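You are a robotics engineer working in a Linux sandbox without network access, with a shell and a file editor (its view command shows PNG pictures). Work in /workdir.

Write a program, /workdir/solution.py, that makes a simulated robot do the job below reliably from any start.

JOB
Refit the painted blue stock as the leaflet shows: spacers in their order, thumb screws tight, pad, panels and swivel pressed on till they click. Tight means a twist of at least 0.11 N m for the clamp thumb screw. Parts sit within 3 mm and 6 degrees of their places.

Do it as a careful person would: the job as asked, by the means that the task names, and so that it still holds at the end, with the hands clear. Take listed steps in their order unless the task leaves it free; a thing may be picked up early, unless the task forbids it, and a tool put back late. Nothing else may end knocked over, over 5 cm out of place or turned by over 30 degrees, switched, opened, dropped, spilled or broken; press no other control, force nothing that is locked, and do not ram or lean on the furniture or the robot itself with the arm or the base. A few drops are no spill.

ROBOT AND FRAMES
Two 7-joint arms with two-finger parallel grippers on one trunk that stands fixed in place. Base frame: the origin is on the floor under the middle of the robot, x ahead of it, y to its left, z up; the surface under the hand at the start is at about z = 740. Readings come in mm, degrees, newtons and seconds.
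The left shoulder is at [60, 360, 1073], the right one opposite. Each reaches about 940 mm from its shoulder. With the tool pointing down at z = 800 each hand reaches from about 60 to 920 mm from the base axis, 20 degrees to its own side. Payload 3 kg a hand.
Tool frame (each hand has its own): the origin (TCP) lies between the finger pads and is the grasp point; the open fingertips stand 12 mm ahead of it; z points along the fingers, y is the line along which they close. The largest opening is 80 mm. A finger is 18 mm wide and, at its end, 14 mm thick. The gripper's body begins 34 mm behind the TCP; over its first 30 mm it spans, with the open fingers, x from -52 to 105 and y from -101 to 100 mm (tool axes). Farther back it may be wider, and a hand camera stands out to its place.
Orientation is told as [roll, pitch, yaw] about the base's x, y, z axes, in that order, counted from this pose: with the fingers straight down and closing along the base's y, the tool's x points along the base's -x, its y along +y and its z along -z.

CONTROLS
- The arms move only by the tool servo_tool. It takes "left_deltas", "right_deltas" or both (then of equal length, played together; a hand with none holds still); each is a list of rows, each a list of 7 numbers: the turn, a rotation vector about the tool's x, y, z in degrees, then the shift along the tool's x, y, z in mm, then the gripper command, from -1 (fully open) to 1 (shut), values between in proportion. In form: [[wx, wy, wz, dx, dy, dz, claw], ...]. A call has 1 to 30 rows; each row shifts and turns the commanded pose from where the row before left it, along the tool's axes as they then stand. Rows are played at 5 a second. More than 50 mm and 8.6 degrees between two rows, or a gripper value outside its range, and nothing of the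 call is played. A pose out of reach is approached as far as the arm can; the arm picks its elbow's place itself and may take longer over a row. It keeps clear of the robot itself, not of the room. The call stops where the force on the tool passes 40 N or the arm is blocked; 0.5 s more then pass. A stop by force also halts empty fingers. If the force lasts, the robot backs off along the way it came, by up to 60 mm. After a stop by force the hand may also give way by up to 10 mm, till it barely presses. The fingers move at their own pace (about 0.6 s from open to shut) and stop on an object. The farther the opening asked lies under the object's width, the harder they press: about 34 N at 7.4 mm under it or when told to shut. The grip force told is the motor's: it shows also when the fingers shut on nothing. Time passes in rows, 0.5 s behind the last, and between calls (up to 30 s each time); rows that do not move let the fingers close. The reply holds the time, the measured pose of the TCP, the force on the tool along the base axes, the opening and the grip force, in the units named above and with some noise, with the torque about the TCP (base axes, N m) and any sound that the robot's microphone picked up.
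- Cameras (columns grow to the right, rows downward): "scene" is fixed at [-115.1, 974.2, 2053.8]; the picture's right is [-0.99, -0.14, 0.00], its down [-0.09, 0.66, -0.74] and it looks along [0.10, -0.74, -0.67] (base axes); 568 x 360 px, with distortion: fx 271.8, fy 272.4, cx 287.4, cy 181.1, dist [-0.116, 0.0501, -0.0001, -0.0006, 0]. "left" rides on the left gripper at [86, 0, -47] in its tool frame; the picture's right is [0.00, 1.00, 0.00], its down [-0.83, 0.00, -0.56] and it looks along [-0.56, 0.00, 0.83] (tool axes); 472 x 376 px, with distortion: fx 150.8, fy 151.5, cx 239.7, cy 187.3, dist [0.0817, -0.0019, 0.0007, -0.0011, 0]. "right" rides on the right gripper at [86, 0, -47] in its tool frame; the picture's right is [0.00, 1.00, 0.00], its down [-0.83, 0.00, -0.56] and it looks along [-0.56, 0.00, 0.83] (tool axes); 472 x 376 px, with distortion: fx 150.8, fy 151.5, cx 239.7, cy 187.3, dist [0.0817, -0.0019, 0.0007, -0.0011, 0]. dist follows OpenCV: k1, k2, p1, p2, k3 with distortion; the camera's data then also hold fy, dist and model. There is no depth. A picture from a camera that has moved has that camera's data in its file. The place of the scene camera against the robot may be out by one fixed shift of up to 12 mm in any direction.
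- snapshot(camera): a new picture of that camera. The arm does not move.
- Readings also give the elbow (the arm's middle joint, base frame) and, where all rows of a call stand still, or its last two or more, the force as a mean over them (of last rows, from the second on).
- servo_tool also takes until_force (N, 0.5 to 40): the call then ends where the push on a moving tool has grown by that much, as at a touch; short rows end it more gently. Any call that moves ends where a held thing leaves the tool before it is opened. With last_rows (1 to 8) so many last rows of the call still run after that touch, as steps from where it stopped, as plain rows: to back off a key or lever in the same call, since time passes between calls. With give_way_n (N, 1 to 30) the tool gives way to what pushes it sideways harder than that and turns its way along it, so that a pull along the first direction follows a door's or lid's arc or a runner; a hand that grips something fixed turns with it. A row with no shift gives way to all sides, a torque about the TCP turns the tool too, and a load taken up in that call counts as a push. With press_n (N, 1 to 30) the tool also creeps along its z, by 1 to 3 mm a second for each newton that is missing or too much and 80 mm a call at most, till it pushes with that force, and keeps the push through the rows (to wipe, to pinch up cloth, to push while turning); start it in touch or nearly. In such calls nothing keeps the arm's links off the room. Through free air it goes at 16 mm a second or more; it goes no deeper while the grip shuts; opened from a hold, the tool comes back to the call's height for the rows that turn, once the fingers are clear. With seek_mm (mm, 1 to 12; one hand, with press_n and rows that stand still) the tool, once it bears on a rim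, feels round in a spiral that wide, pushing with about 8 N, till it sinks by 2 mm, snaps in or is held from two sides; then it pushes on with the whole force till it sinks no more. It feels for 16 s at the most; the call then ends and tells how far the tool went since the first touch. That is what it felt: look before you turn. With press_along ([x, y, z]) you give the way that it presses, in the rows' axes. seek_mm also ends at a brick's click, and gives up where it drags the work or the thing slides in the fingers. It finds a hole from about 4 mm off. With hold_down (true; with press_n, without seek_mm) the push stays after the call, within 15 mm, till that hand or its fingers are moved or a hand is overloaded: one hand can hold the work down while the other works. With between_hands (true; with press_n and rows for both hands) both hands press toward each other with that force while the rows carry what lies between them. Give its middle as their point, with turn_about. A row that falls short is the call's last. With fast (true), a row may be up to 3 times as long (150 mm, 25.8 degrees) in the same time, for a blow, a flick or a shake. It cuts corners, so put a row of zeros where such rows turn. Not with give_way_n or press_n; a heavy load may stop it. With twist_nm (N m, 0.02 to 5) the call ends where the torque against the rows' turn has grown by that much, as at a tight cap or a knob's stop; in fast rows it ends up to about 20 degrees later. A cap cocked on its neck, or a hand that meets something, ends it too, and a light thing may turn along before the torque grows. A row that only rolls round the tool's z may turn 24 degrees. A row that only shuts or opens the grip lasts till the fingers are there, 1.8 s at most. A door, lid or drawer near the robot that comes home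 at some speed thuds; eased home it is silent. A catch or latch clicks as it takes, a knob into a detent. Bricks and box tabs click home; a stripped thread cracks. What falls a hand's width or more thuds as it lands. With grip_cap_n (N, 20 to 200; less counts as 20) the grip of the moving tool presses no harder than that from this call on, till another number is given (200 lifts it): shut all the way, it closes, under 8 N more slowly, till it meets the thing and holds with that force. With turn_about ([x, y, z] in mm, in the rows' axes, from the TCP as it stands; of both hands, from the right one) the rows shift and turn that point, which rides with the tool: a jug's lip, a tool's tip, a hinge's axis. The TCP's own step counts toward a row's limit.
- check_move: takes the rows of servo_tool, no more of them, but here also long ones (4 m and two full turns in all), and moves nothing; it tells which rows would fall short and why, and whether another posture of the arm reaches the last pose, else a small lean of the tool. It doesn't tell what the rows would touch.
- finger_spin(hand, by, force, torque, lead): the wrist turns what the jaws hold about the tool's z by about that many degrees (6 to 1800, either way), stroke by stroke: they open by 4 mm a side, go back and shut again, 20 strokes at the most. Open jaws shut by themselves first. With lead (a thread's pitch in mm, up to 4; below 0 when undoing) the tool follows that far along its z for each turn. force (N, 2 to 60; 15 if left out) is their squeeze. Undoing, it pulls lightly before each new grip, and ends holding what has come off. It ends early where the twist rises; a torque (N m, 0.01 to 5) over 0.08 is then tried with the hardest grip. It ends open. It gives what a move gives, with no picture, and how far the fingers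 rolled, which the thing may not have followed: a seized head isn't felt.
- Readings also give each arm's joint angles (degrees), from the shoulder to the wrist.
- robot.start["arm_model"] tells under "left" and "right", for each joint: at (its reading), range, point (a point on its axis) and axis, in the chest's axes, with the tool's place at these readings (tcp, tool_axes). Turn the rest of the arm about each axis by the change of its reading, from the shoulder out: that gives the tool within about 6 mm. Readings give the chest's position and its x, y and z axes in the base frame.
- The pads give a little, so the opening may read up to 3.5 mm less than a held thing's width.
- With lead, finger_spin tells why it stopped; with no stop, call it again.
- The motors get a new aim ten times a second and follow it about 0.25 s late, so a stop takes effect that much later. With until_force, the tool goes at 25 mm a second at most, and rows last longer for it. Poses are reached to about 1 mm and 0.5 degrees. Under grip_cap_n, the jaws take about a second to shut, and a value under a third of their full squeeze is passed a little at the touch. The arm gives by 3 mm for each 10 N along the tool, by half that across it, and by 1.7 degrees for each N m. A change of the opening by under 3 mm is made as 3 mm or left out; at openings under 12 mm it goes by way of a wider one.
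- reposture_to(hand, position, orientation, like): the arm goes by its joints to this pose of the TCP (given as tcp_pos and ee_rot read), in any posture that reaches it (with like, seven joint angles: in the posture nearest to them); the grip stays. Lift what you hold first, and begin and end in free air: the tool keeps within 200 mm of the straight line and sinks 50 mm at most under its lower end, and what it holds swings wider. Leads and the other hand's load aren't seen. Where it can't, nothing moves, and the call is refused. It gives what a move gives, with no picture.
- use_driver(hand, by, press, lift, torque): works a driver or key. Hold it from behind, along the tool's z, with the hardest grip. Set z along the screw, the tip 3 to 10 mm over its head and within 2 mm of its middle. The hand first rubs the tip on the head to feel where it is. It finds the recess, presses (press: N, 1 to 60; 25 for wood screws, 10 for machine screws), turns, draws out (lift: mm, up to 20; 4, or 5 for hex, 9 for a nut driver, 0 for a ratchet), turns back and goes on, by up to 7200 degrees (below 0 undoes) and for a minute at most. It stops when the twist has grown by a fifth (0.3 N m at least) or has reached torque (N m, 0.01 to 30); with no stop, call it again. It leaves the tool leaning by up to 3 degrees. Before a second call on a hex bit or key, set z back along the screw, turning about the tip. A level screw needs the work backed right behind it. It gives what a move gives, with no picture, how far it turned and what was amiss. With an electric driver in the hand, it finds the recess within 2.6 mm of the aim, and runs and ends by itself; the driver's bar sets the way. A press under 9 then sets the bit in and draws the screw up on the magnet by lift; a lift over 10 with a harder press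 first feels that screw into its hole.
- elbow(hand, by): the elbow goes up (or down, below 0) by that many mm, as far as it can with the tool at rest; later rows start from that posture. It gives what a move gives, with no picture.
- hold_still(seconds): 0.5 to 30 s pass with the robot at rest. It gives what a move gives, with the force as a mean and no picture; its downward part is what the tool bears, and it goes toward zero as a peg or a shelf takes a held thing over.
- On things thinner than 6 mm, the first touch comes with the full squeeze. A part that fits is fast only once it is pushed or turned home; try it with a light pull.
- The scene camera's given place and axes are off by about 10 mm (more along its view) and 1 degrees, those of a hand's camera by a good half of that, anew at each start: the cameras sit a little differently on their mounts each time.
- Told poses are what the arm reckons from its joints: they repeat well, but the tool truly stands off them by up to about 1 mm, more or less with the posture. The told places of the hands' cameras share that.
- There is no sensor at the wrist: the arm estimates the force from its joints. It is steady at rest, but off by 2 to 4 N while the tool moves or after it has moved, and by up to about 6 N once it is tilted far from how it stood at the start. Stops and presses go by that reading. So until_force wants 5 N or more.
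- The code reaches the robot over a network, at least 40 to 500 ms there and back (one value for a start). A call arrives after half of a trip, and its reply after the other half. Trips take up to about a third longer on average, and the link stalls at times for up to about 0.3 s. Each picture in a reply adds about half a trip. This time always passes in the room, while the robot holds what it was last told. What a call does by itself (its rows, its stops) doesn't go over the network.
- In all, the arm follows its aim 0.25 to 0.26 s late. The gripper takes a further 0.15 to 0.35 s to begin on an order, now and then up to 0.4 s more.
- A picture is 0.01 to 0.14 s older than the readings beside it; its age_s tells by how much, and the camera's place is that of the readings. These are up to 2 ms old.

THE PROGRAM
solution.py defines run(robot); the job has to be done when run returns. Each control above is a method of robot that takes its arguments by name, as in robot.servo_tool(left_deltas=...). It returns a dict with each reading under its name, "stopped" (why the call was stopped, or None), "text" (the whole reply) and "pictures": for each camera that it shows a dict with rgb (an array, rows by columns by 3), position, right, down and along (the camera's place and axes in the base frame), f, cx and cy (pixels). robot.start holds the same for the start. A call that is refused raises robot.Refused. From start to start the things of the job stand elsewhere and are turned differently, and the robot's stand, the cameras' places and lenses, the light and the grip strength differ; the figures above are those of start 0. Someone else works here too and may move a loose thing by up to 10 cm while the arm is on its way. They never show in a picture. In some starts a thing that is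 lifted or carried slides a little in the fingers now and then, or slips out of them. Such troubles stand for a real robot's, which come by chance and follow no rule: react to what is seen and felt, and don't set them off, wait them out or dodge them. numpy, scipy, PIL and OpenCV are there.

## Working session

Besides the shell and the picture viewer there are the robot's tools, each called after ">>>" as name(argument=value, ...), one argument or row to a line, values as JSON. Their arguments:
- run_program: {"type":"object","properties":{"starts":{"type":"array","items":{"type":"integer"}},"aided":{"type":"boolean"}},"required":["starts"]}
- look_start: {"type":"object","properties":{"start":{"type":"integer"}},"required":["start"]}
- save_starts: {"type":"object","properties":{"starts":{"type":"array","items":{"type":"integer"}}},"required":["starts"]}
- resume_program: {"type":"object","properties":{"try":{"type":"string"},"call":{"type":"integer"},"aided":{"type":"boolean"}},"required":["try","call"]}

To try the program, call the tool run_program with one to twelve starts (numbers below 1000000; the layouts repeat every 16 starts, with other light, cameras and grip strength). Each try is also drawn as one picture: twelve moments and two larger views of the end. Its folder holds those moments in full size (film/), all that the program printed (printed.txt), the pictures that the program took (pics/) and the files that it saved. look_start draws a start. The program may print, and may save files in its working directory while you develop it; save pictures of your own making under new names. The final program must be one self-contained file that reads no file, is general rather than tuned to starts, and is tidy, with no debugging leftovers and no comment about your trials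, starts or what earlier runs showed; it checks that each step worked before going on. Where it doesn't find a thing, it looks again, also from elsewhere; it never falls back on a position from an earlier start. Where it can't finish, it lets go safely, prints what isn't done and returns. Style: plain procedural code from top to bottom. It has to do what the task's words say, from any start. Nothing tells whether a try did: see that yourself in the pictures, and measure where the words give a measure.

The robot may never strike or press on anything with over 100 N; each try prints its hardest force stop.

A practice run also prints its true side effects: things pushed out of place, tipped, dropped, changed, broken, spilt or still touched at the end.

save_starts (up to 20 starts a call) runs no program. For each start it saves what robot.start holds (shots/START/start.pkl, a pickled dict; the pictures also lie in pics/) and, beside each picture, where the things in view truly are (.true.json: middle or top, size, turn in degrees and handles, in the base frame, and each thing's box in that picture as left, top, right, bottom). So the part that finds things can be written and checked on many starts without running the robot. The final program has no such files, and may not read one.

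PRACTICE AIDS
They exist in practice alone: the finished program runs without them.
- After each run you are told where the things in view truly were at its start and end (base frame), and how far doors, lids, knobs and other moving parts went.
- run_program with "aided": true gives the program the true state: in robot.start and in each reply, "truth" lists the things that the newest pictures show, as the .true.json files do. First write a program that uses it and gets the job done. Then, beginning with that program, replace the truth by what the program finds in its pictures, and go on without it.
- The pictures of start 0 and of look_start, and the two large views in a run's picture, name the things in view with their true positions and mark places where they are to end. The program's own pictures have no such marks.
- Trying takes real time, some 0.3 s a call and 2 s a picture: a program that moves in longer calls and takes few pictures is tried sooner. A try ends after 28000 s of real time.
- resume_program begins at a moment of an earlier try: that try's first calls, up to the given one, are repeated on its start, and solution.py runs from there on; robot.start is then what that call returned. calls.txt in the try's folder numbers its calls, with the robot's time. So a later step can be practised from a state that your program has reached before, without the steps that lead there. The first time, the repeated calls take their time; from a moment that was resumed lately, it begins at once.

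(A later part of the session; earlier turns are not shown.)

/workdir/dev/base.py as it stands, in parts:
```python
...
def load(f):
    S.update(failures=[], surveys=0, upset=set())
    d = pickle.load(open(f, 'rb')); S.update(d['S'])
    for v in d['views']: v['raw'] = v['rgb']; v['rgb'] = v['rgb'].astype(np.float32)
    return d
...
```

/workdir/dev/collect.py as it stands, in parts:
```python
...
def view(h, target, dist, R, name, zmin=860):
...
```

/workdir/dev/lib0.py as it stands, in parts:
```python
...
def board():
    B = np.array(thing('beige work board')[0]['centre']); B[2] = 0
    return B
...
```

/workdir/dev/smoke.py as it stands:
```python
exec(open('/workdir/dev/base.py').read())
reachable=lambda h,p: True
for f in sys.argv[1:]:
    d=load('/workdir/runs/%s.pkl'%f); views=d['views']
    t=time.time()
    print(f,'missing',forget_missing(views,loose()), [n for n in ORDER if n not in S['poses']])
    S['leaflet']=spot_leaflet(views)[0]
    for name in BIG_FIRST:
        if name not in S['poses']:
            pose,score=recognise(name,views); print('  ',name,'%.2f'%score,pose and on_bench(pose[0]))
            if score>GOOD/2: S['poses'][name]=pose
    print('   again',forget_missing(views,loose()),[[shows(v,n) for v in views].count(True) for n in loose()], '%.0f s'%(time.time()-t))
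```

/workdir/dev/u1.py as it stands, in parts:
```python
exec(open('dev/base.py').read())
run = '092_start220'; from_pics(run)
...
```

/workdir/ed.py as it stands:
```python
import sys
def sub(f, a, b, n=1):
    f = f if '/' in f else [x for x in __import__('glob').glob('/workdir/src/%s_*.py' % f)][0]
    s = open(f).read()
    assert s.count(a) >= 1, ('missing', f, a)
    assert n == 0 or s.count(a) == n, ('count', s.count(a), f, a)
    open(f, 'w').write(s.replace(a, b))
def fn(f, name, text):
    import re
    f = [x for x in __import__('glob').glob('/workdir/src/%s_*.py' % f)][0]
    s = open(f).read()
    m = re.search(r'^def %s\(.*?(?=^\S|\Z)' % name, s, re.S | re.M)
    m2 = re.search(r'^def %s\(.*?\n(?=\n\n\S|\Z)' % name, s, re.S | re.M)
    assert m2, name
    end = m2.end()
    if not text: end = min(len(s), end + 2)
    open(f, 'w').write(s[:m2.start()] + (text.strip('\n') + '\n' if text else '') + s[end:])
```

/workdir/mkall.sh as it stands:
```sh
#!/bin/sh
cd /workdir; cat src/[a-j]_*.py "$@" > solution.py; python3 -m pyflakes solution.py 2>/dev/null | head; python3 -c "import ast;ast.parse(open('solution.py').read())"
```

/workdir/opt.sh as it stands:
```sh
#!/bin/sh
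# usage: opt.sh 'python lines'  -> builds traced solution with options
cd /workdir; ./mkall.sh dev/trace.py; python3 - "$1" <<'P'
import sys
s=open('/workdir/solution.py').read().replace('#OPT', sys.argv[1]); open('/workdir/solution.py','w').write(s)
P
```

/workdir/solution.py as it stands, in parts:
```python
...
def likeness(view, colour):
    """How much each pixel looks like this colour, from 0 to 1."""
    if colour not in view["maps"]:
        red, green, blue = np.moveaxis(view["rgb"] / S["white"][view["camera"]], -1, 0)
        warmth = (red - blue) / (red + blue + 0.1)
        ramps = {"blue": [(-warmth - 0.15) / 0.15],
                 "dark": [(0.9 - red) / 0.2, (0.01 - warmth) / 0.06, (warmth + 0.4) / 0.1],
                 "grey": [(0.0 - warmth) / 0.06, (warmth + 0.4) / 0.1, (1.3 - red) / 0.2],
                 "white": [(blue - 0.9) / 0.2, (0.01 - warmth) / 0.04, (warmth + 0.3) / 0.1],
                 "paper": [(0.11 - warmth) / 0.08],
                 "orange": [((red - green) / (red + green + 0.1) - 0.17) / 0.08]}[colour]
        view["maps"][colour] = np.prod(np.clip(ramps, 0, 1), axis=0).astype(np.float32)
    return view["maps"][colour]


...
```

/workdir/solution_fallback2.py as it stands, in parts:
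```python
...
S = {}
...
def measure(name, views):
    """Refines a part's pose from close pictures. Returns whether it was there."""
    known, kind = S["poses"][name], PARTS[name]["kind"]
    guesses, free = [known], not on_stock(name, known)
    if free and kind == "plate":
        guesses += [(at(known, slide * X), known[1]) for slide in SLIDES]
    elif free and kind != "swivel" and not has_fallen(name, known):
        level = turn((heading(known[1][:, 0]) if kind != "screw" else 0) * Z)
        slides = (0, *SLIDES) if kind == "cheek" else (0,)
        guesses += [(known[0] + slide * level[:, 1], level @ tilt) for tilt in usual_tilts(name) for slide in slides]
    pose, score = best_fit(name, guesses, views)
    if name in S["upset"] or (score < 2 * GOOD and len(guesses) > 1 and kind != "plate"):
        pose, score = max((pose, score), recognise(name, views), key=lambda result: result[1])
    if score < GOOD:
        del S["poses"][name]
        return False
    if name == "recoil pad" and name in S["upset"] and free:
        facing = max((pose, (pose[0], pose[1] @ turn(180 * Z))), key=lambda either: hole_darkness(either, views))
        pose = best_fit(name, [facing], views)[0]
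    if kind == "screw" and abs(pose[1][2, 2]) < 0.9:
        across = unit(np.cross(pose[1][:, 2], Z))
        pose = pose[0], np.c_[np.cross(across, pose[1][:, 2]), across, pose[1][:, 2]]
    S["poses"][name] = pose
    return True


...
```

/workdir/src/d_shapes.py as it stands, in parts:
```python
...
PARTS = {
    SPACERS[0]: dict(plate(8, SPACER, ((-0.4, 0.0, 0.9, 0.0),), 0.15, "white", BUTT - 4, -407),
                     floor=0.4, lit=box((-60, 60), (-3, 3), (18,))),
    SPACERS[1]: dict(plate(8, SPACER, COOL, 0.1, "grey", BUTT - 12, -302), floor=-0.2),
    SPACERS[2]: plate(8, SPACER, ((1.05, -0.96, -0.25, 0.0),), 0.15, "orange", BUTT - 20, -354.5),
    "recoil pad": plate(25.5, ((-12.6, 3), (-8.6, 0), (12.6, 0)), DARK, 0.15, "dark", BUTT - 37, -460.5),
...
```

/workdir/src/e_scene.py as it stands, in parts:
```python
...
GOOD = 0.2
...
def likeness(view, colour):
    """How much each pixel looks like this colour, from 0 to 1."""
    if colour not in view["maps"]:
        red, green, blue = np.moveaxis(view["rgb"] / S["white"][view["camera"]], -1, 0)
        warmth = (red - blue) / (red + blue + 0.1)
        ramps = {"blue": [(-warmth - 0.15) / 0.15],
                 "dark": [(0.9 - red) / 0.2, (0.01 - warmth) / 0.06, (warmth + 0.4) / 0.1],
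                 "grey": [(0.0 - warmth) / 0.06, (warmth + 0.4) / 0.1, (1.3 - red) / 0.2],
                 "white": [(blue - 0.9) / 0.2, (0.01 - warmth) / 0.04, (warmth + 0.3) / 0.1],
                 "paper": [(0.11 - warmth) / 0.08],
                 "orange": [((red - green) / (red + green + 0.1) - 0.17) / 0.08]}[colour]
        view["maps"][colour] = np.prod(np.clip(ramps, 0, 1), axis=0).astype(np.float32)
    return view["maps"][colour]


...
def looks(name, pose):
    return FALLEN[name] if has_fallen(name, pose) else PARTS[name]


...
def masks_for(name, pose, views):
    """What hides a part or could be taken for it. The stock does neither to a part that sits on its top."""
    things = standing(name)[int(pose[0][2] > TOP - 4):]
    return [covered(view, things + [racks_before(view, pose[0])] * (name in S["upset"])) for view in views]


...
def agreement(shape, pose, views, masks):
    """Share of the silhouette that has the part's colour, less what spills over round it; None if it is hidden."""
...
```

View /workdir/v/a.png

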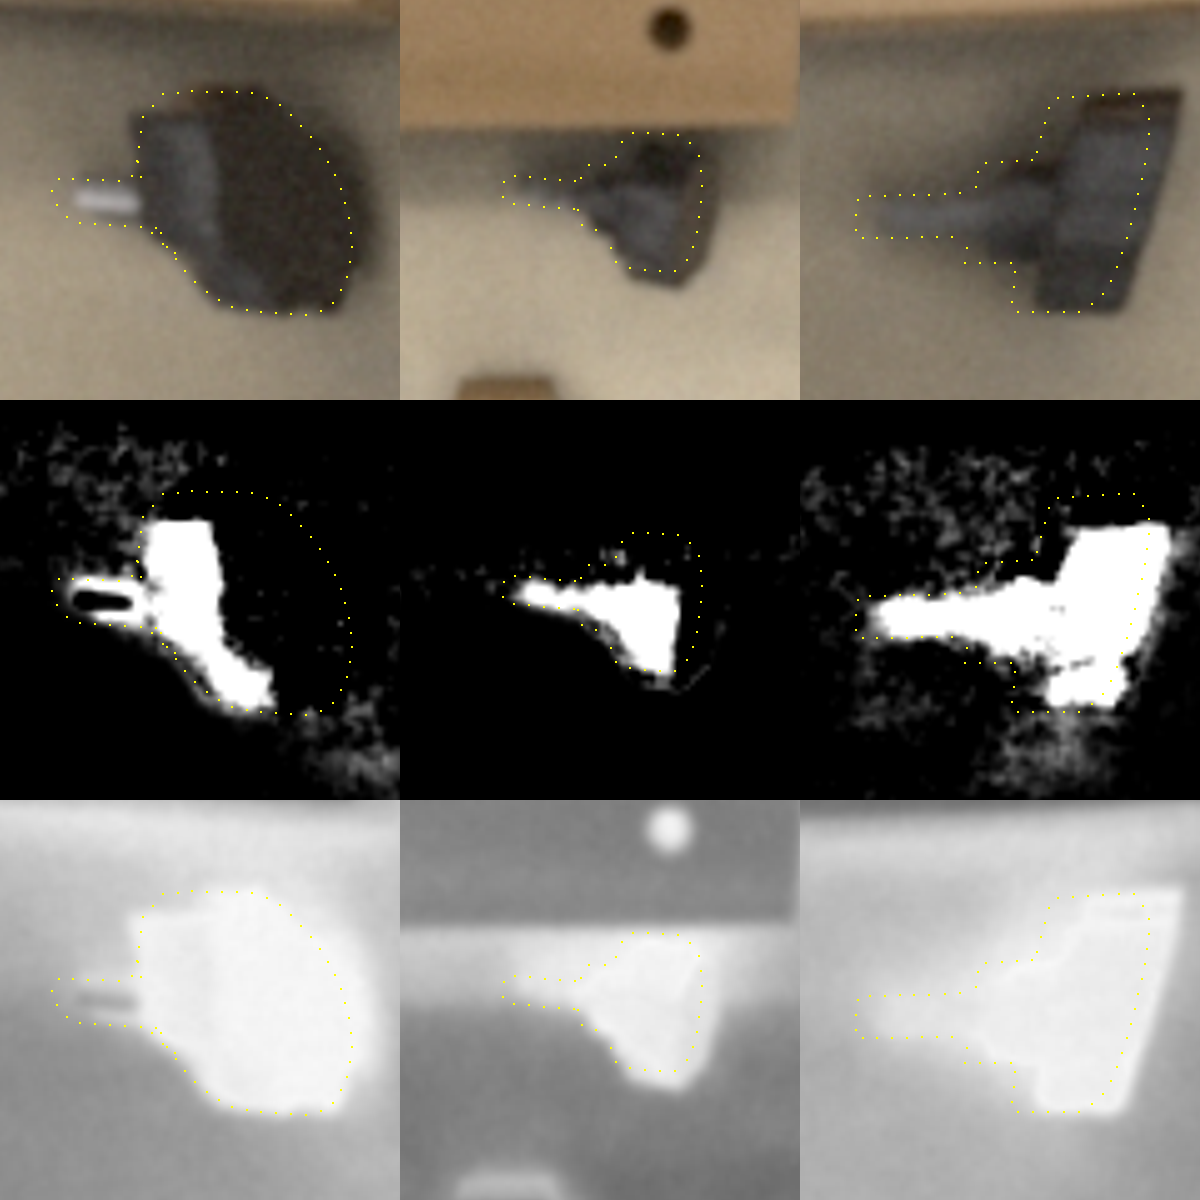

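```bash
cd /workdir && cat > dev/u2.py <<'EOF'
import re, glob, numpy as np, collections
T, F = collections.defaultdict(list), collections.defaultdict(list)
for f in glob.glob('runs/0[78]*_start*/*.txt') + glob.glob('runs/09*_start*/*.txt'):
    if 'calls' in f: continue
    for l in open(f):
        m = re.search(r'fit (.*?) score ([-\d.]+) at \[(.*?)\].*err \[(.*?)\]', l)
        if m:
            e = np.linalg.norm(list(map(float, m[4].split()))); k = m[1].replace('first ', '').replace('second ', '')
            (T if e < 5 else F if e > 22 else collections.defaultdict(list))[k].append(float(m[2]))
for k in T: print(k, len(T[k]), np.percentile(T[k], [0, 1, 5, 25, 50]).round(2), '| false', len(F[k]), np.percentile(F[k] or [0], [50, 75, 90, 100]).round(2))
EOF
python3 dev/u2.py; sed -n 1,200p dev/trace.py | grep -n "def \|pickle" | head -40; ls runs/091_start214 | head -30; ls runs/*/*.pkl | sed 's/.*\///; s/[0-9]*.pkl//' | sort | uniq -c | sort -rn | head
```

```text
thumb screw 512 [0.1  0.19 0.28 0.35 0.42] | false 477 [0.03 0.05 0.07 0.36]
cheek rest 142 [0.28 0.29 0.35 0.4  0.44] | false 26 [0.2  0.25 0.29 0.33]
white spacer 264 [0.04 0.04 0.29 0.53 0.62] | false 222 [0.03 0.12 0.19 0.48]
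grey spacer 198 [0.29 0.3  0.32 0.39 0.49] | false 48 [0.02 0.1  0.18 0.33]
orange spacer 160 [0.34 0.54 0.56 0.6  0.62] | false 37 [0.03 0.07 0.11 0.5 ]
recoil pad 326 [0.13 0.27 0.38 0.54 0.67] | false 47 [0.06 0.14 0.23 0.32]
rubber panel 119 [0.07 0.5  0.6  0.68 0.75] | false 4 [0.24 0.29 0.29 0.29]
carbon panel 136 [0.27 0.36 0.44 0.57 0.66] | false 3 [0.1  0.12 0.12 0.13]
swivel 125 [0.18 0.18 0.21 0.39 0.45] | false 411 [0.03 0.06 0.08 0.2 ]
3:import pickle, time, traceback
7:def log(*a):
10:def true_of(key, near):
13:def versus(name, pose):
18:    def __init__(s, r): s.r = r; s.start = r.start; s.Refused = r.Refused
19:    def __getattr__(s, n):
20:        def f(**k):
48:def wrapf(fn, after=None, before=None):
50:    def f(*a, **k):
56:def state(): return {k: v for k, v in S.items() if k != 'robot'}
57:def snap_after(v, hand):
59:def bf(r, name, guesses, views):
62:    if near: pickle.dump(dict(name=name, guesses=guesses, views=[slim(v) for v in views], S=state(), result=r, truth=DBG['truth']), open('fit%03d.pkl' % views[0]['id'], 'wb'))
63:def slim(v): return dict(v, maps={}, rgb=np.round(v['rgb']).astype(np.uint8))
64:def stock_after(r, *a):
67:def inhand_before(hand): DBG['h0'] = S['held'][hand][1]
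68:def inhand_after(r, hand):
72:    pickle.dump(dict(name=name, views=[slim(DBG['view'])], before=DBG['h0'], S=state(), result=held, truth=DBG['truth']), open('hand%03d.pkl' % DBG['n'], 'wb'))
73:def gdesc(g, pose): 
81:wrapf('spot_leaflet', lambda r, v: (log('   leaflet', on_bench(r[0][0]), '%.1f score %.2f' % (heading(r[0][1][:, 0]), r[1])), pickle.dump(dict(views=[slim(x) for x in v], S=state()), open('survey%03d.pkl' % DBG['n'], 'wb'))))
90:def checkpoint(name):
94:    pickle.dump(state(), open('state%04d.pkl' % DBG['calls'], 'wb'))
97:def move_after(r, hand, p, *a, **k):
111:def spy(hand, *keys):
115:def run(robot):
119:        RESUME = min(RESUME, key=lambda f: abs((lambda d: d.get('S', d))(pickle.load(open(f, 'rb')))['reply']['time_s'] - robot.start['time_s']))
121:        st = pickle.load(open(RESUME, 'rb')); DBG['calls'] = int(RESUME[-8:-4]) if 'state' in RESUME else 0
126:        def prepare():
calls.txt
film
film.png
fit021.pkl
fit025.pkl
fit028.pkl
fit031.pkl
fit039.pkl
fit043.pkl
fit053.pkl
fit059.pkl
fit063.pkl
fit074.pkl
fit080.pkl
fit084.pkl
fit090.pkl
fit094.pkl
fit100.pkl
fit104.pkl
fit107.pkl
fit113.pkl
fit117.pkl
fit123.pkl
fit127.pkl
fit130.pkl
fit136.pkl
fit140.pkl
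fit143.pkl
fit146.pkl
fit149.pkl
   3302 fit
   1473 state
    839 hand
    426 survey
    112 cal_left
    111 cal_right
    104 pad
     62 rack_
     48 swivel_
     48 screw1_
```

```bash
cd /workdir && cat > dev/u3.py <<'EOF'
exec(open('dev/base.py').read())
import collections, random
old = likeness
def mk(k, knee):
    def new(view, colour):
        if colour != 'dark': return old(view, colour)
        key = ('d', k, knee)
        if key not in view['maps']:
            red, green, blue = np.moveaxis(view["rgb"] / S["white"][view["camera"]], -1, 0)
            warmth = (red - blue) / (red + blue + 0.1)
            view['maps'][key] = np.prod(np.clip([(0.9 - red) / 0.2, (0.01 + k * np.maximum(knee - red, 0) - warmth) / 0.06, (warmth + 0.4) / 0.1], 0, 1), axis=0).astype(np.float32)
        return view['maps'][key]
    return new
vars_ = [old, mk(0.6, 0.36), mk(0.6, 0.42), mk(1.0, 0.33)]
R = collections.defaultdict(list)
fs = sorted(glob.glob('runs/0[78]*_start*/fit*.pkl') + glob.glob('runs/09*_start*/fit*.pkl')); random.seed(1); random.shuffle(fs)
for f in fs[:1500]:
    d = load(f); name = d['name']
    if PARTS[name]['colour'] != 'dark': continue
    pose, score = d['result']
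    t = [x for x in (d['truth'] or []) if name.split()[-2 if 'panel' in name else -1] in x['name']] if not isinstance(d['truth'], dict) else [x for x in d['truth'].values()]
    if not t: continue
    try: e = min(np.linalg.norm(np.array(x['middle']) - pose[0]) for x in t)
    except Exception: print(t[0]); break
    try: masks = masks_for(name, pose, d['views'])
    except Exception: continue
    row_ = []
    for fn in vars_:
        likeness = fn
        row_.append(agreement(looks(name, pose), pose, d['views'], masks) or 0)
    R[name.replace('first ', '').replace('second ', ''), 'true' if e < 16 and score > 0.12 else 'false' if e > 25 else 'x'].append(row_)
for k in sorted(R):
    if k[1] != 'x': print(k, len(R[k]), 'p5', np.percentile(R[k], 5, axis=0), 'p50', np.percentile(R[k], 50, axis=0), 'p95', np.percentile(R[k], 95, axis=0))
EOF
time python3 dev/u3.py
```

```text
{'name': 'clamp thumb screw', 'centre': [600.0, 159.0, 808.0], 'size': [27.0, 27.0, 37.0], 'yaw': 105.0, 'tilt': 0, 'foot_top_z': [789.0, 827.0]}
real	0m0.611s
user	0m0.696s
sys	0m0.096s
```

```bash
cd /workdir && sed -i "s/x\['middle'\]/x['centre']/" dev/u3.py && time python3 dev/u3.py
```

```text
('carbon panel', 'false') 1 p5 [0.07 0.07 0.07 0.07] p50 [0.07 0.07 0.07 0.07] p95 [0.07 0.07 0.07 0.07]
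('carbon panel', 'true') 101 p5 [0.78 0.78 0.78 0.78] p50 [0.86 0.86 0.86 0.86] p95 [0.91 0.92 0.92 0.92]
('recoil pad', 'false') 5 p5 [0. 0. 0. 0.] p50 [0.47 0.48 0.48 0.48] p95 [0.59 0.65 0.65 0.65]
('recoil pad', 'true') 234 p5 [0.74 0.75 0.71 0.74] p50 [0.86 0.89 0.88 0.89] p95 [0.94 0.95 0.96 0.95]
('rubber panel', 'true') 94 p5 [0.87 0.87 0.87 0.87] p50 [0.91 0.91 0.91 0.91] p95 [0.94 0.95 0.95 0.95]
('thumb screw', 'false') 60 p5 [0.03 0.02 0.03 0.01] p50 [0.24 0.23 0.25 0.23] p95 [0.54 0.54 0.54 0.54]
('thumb screw', 'true') 291 p5 [0.58 0.71 0.75 0.72] p50 [0.73 0.83 0.85 0.82] p95 [0.92 0.92 0.93 0.92]
real	1m36.357s
user	1m19.505s
sys	0m13.734s
```

```bash
cd /workdir && cp -r src src_c16a && python3 - <<'EOF'
exec(open('ed.py').read())
sub('e', '''"dark": [(0.9 - red) / 0.2, (0.01 - warmth) / 0.06, (warmth + 0.4) / 0.1],''',
 '''"dark": [(0.9 - red) / 0.2, (np.maximum(0.01, 0.23 - 0.6 * red) - warmth) / 0.06, (warmth + 0.4) / 0.1],''')
sub('g', '''    if score < GOOD:
        del S["poses"][name]''', '''    if score < GOOD * (0.7 if kind in ("screw", "swivel") else 1):
        del S["poses"][name]''')
EOF
python3 dev/u1.py | grep -v "^\[" | cut -c1-110; awk 'length>120' src/* 
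cat > dev/ends.py <<'EOF'
# usage: ends.py RUN -> last close picture of each start
import sys, glob, os, numpy as np
from PIL import Image, ImageDraw
ims = []
for d in sorted(glob.glob('runs/%s_start*' % sys.argv[1])):
    fs = sorted(glob.glob(d + '/pics/*.png'), key=lambda f: int(os.path.basename(f).split('_')[0]))
    im = Image.open(fs[-int(sys.argv[2]) if len(sys.argv) > 2 else -2]).convert('RGB').crop((0, 30, 472, 330))
    im = Image.fromarray((255 * (np.array(im) / 255.) ** 0.75).astype(np.uint8)); ImageDraw.Draw(im).text((3, 3), d[-3:], fill=(255, 0, 0)); ims.append(im)
W = Image.new('RGB', (472 * 3, 300 * ((len(ims) + 2) // 3)))
for i, im in enumerate(ims): W.paste(im, (i % 3 * 472, i // 3 * 300))
W.save('v/a.png')
EOF
python3 dev/ends.py 092 2
```

```text
carbon panel 0.5264846481556765 [117.43 289.18 753.55]
rubber panel 0.7053983474918916 [  6.06 261.29 760.07]
survey 0.45972779509555806 [-121.25  317.77  766.31] [-0.04  0.92  0.39]
(795, 799, 804) 0.29 [-121.25  317.51  767.21] [-0.03  0.92  0.4 ] agr 0.74394363 sup 0.3983515884916844 True
 true 0.06 [-124.84  305.87  761.46] [-0.97 -0.21  0.13] agr 0.54784775 sup 0.11336647596895656 True
(857, 861, 865) 0.31 [-121.26  317.5   766.51] [-0.03  0.92  0.39] agr 0.7517302 sup 0.4162372377717938 True
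 true 0.18 [-120.85  315.36  761.98] [-0.02  0.97  0.26] agr 0.77449274 sup 0.2525367999455161 True
((-1.05, 0.0, 0.42, 0.21), (0.9, 0.0, -0.7, 0.03)) ((-1.05, 0.0, 0.85, 0.0),)
                 "dark": [(0.9 - red) / 0.2, (np.maximum(0.01, 0.23 - 0.6 * red) - warmth) / 0.06, (warmth + 0.4) / 0.1],
```

View /workdir/v/a.png

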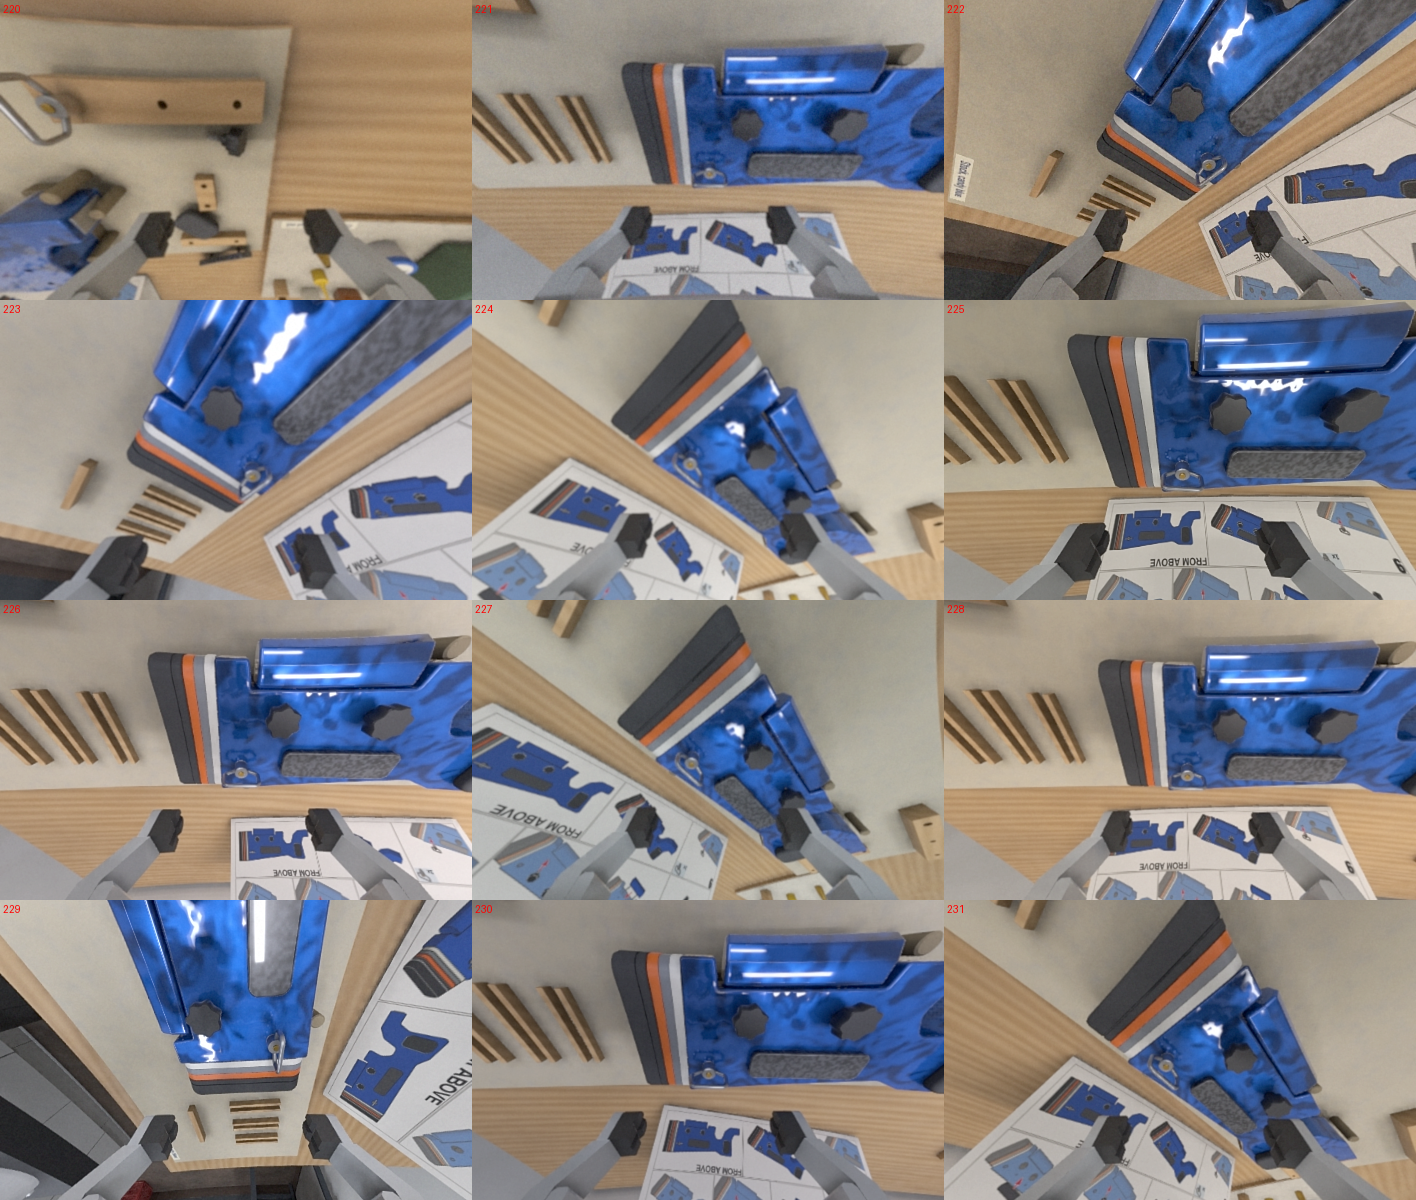

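```bash
cd /workdir && python3 - <<'EOF'
exec(open('ed.py').read())
sub('e', '''"dark": [(0.9 - red) / 0.2, (np.maximum(0.01, 0.23 - 0.6 * red) - warmth) / 0.06, (warmth + 0.4) / 0.1],''',
 '''"dark": [(0.9 - red) / 0.2, (warm_glow - warmth) / 0.06, (warmth + 0.4) / 0.1],''')
sub('e', '''        ramps = {"blue":''', '''        warm_glow = np.maximum(0.01, 0.23 - 0.6 * red)
        ramps = {"blue":''')
sub('e', '''    """How much each pixel looks like this colour, from 0 to 1."""''', '''    """How much each pixel looks like this colour, from 0 to 1. Black faces in the shade glow warm from the board."""''')
EOF
awk 'length>120' src/*; ./mkall.sh && cp solution.py solution_fallback3.py && python3 dev/smoke.py 057_start35/survey021 2>&1 | tail -2; ./opt.sh "MAXTRY=6"; cat fl.sh
```

```text
   second thumb screw 0.51 [128.51 142.98 753.94]
   again False [1, 1, 1, 0, 1, 2, 1, 2, 2, 2] 6 s
#!/bin/sh
# filtered log
./lg.sh $1 ${2:-170} | grep -v "score -\?0.[01]\|SHORT\|  far " | uniq -f2
```

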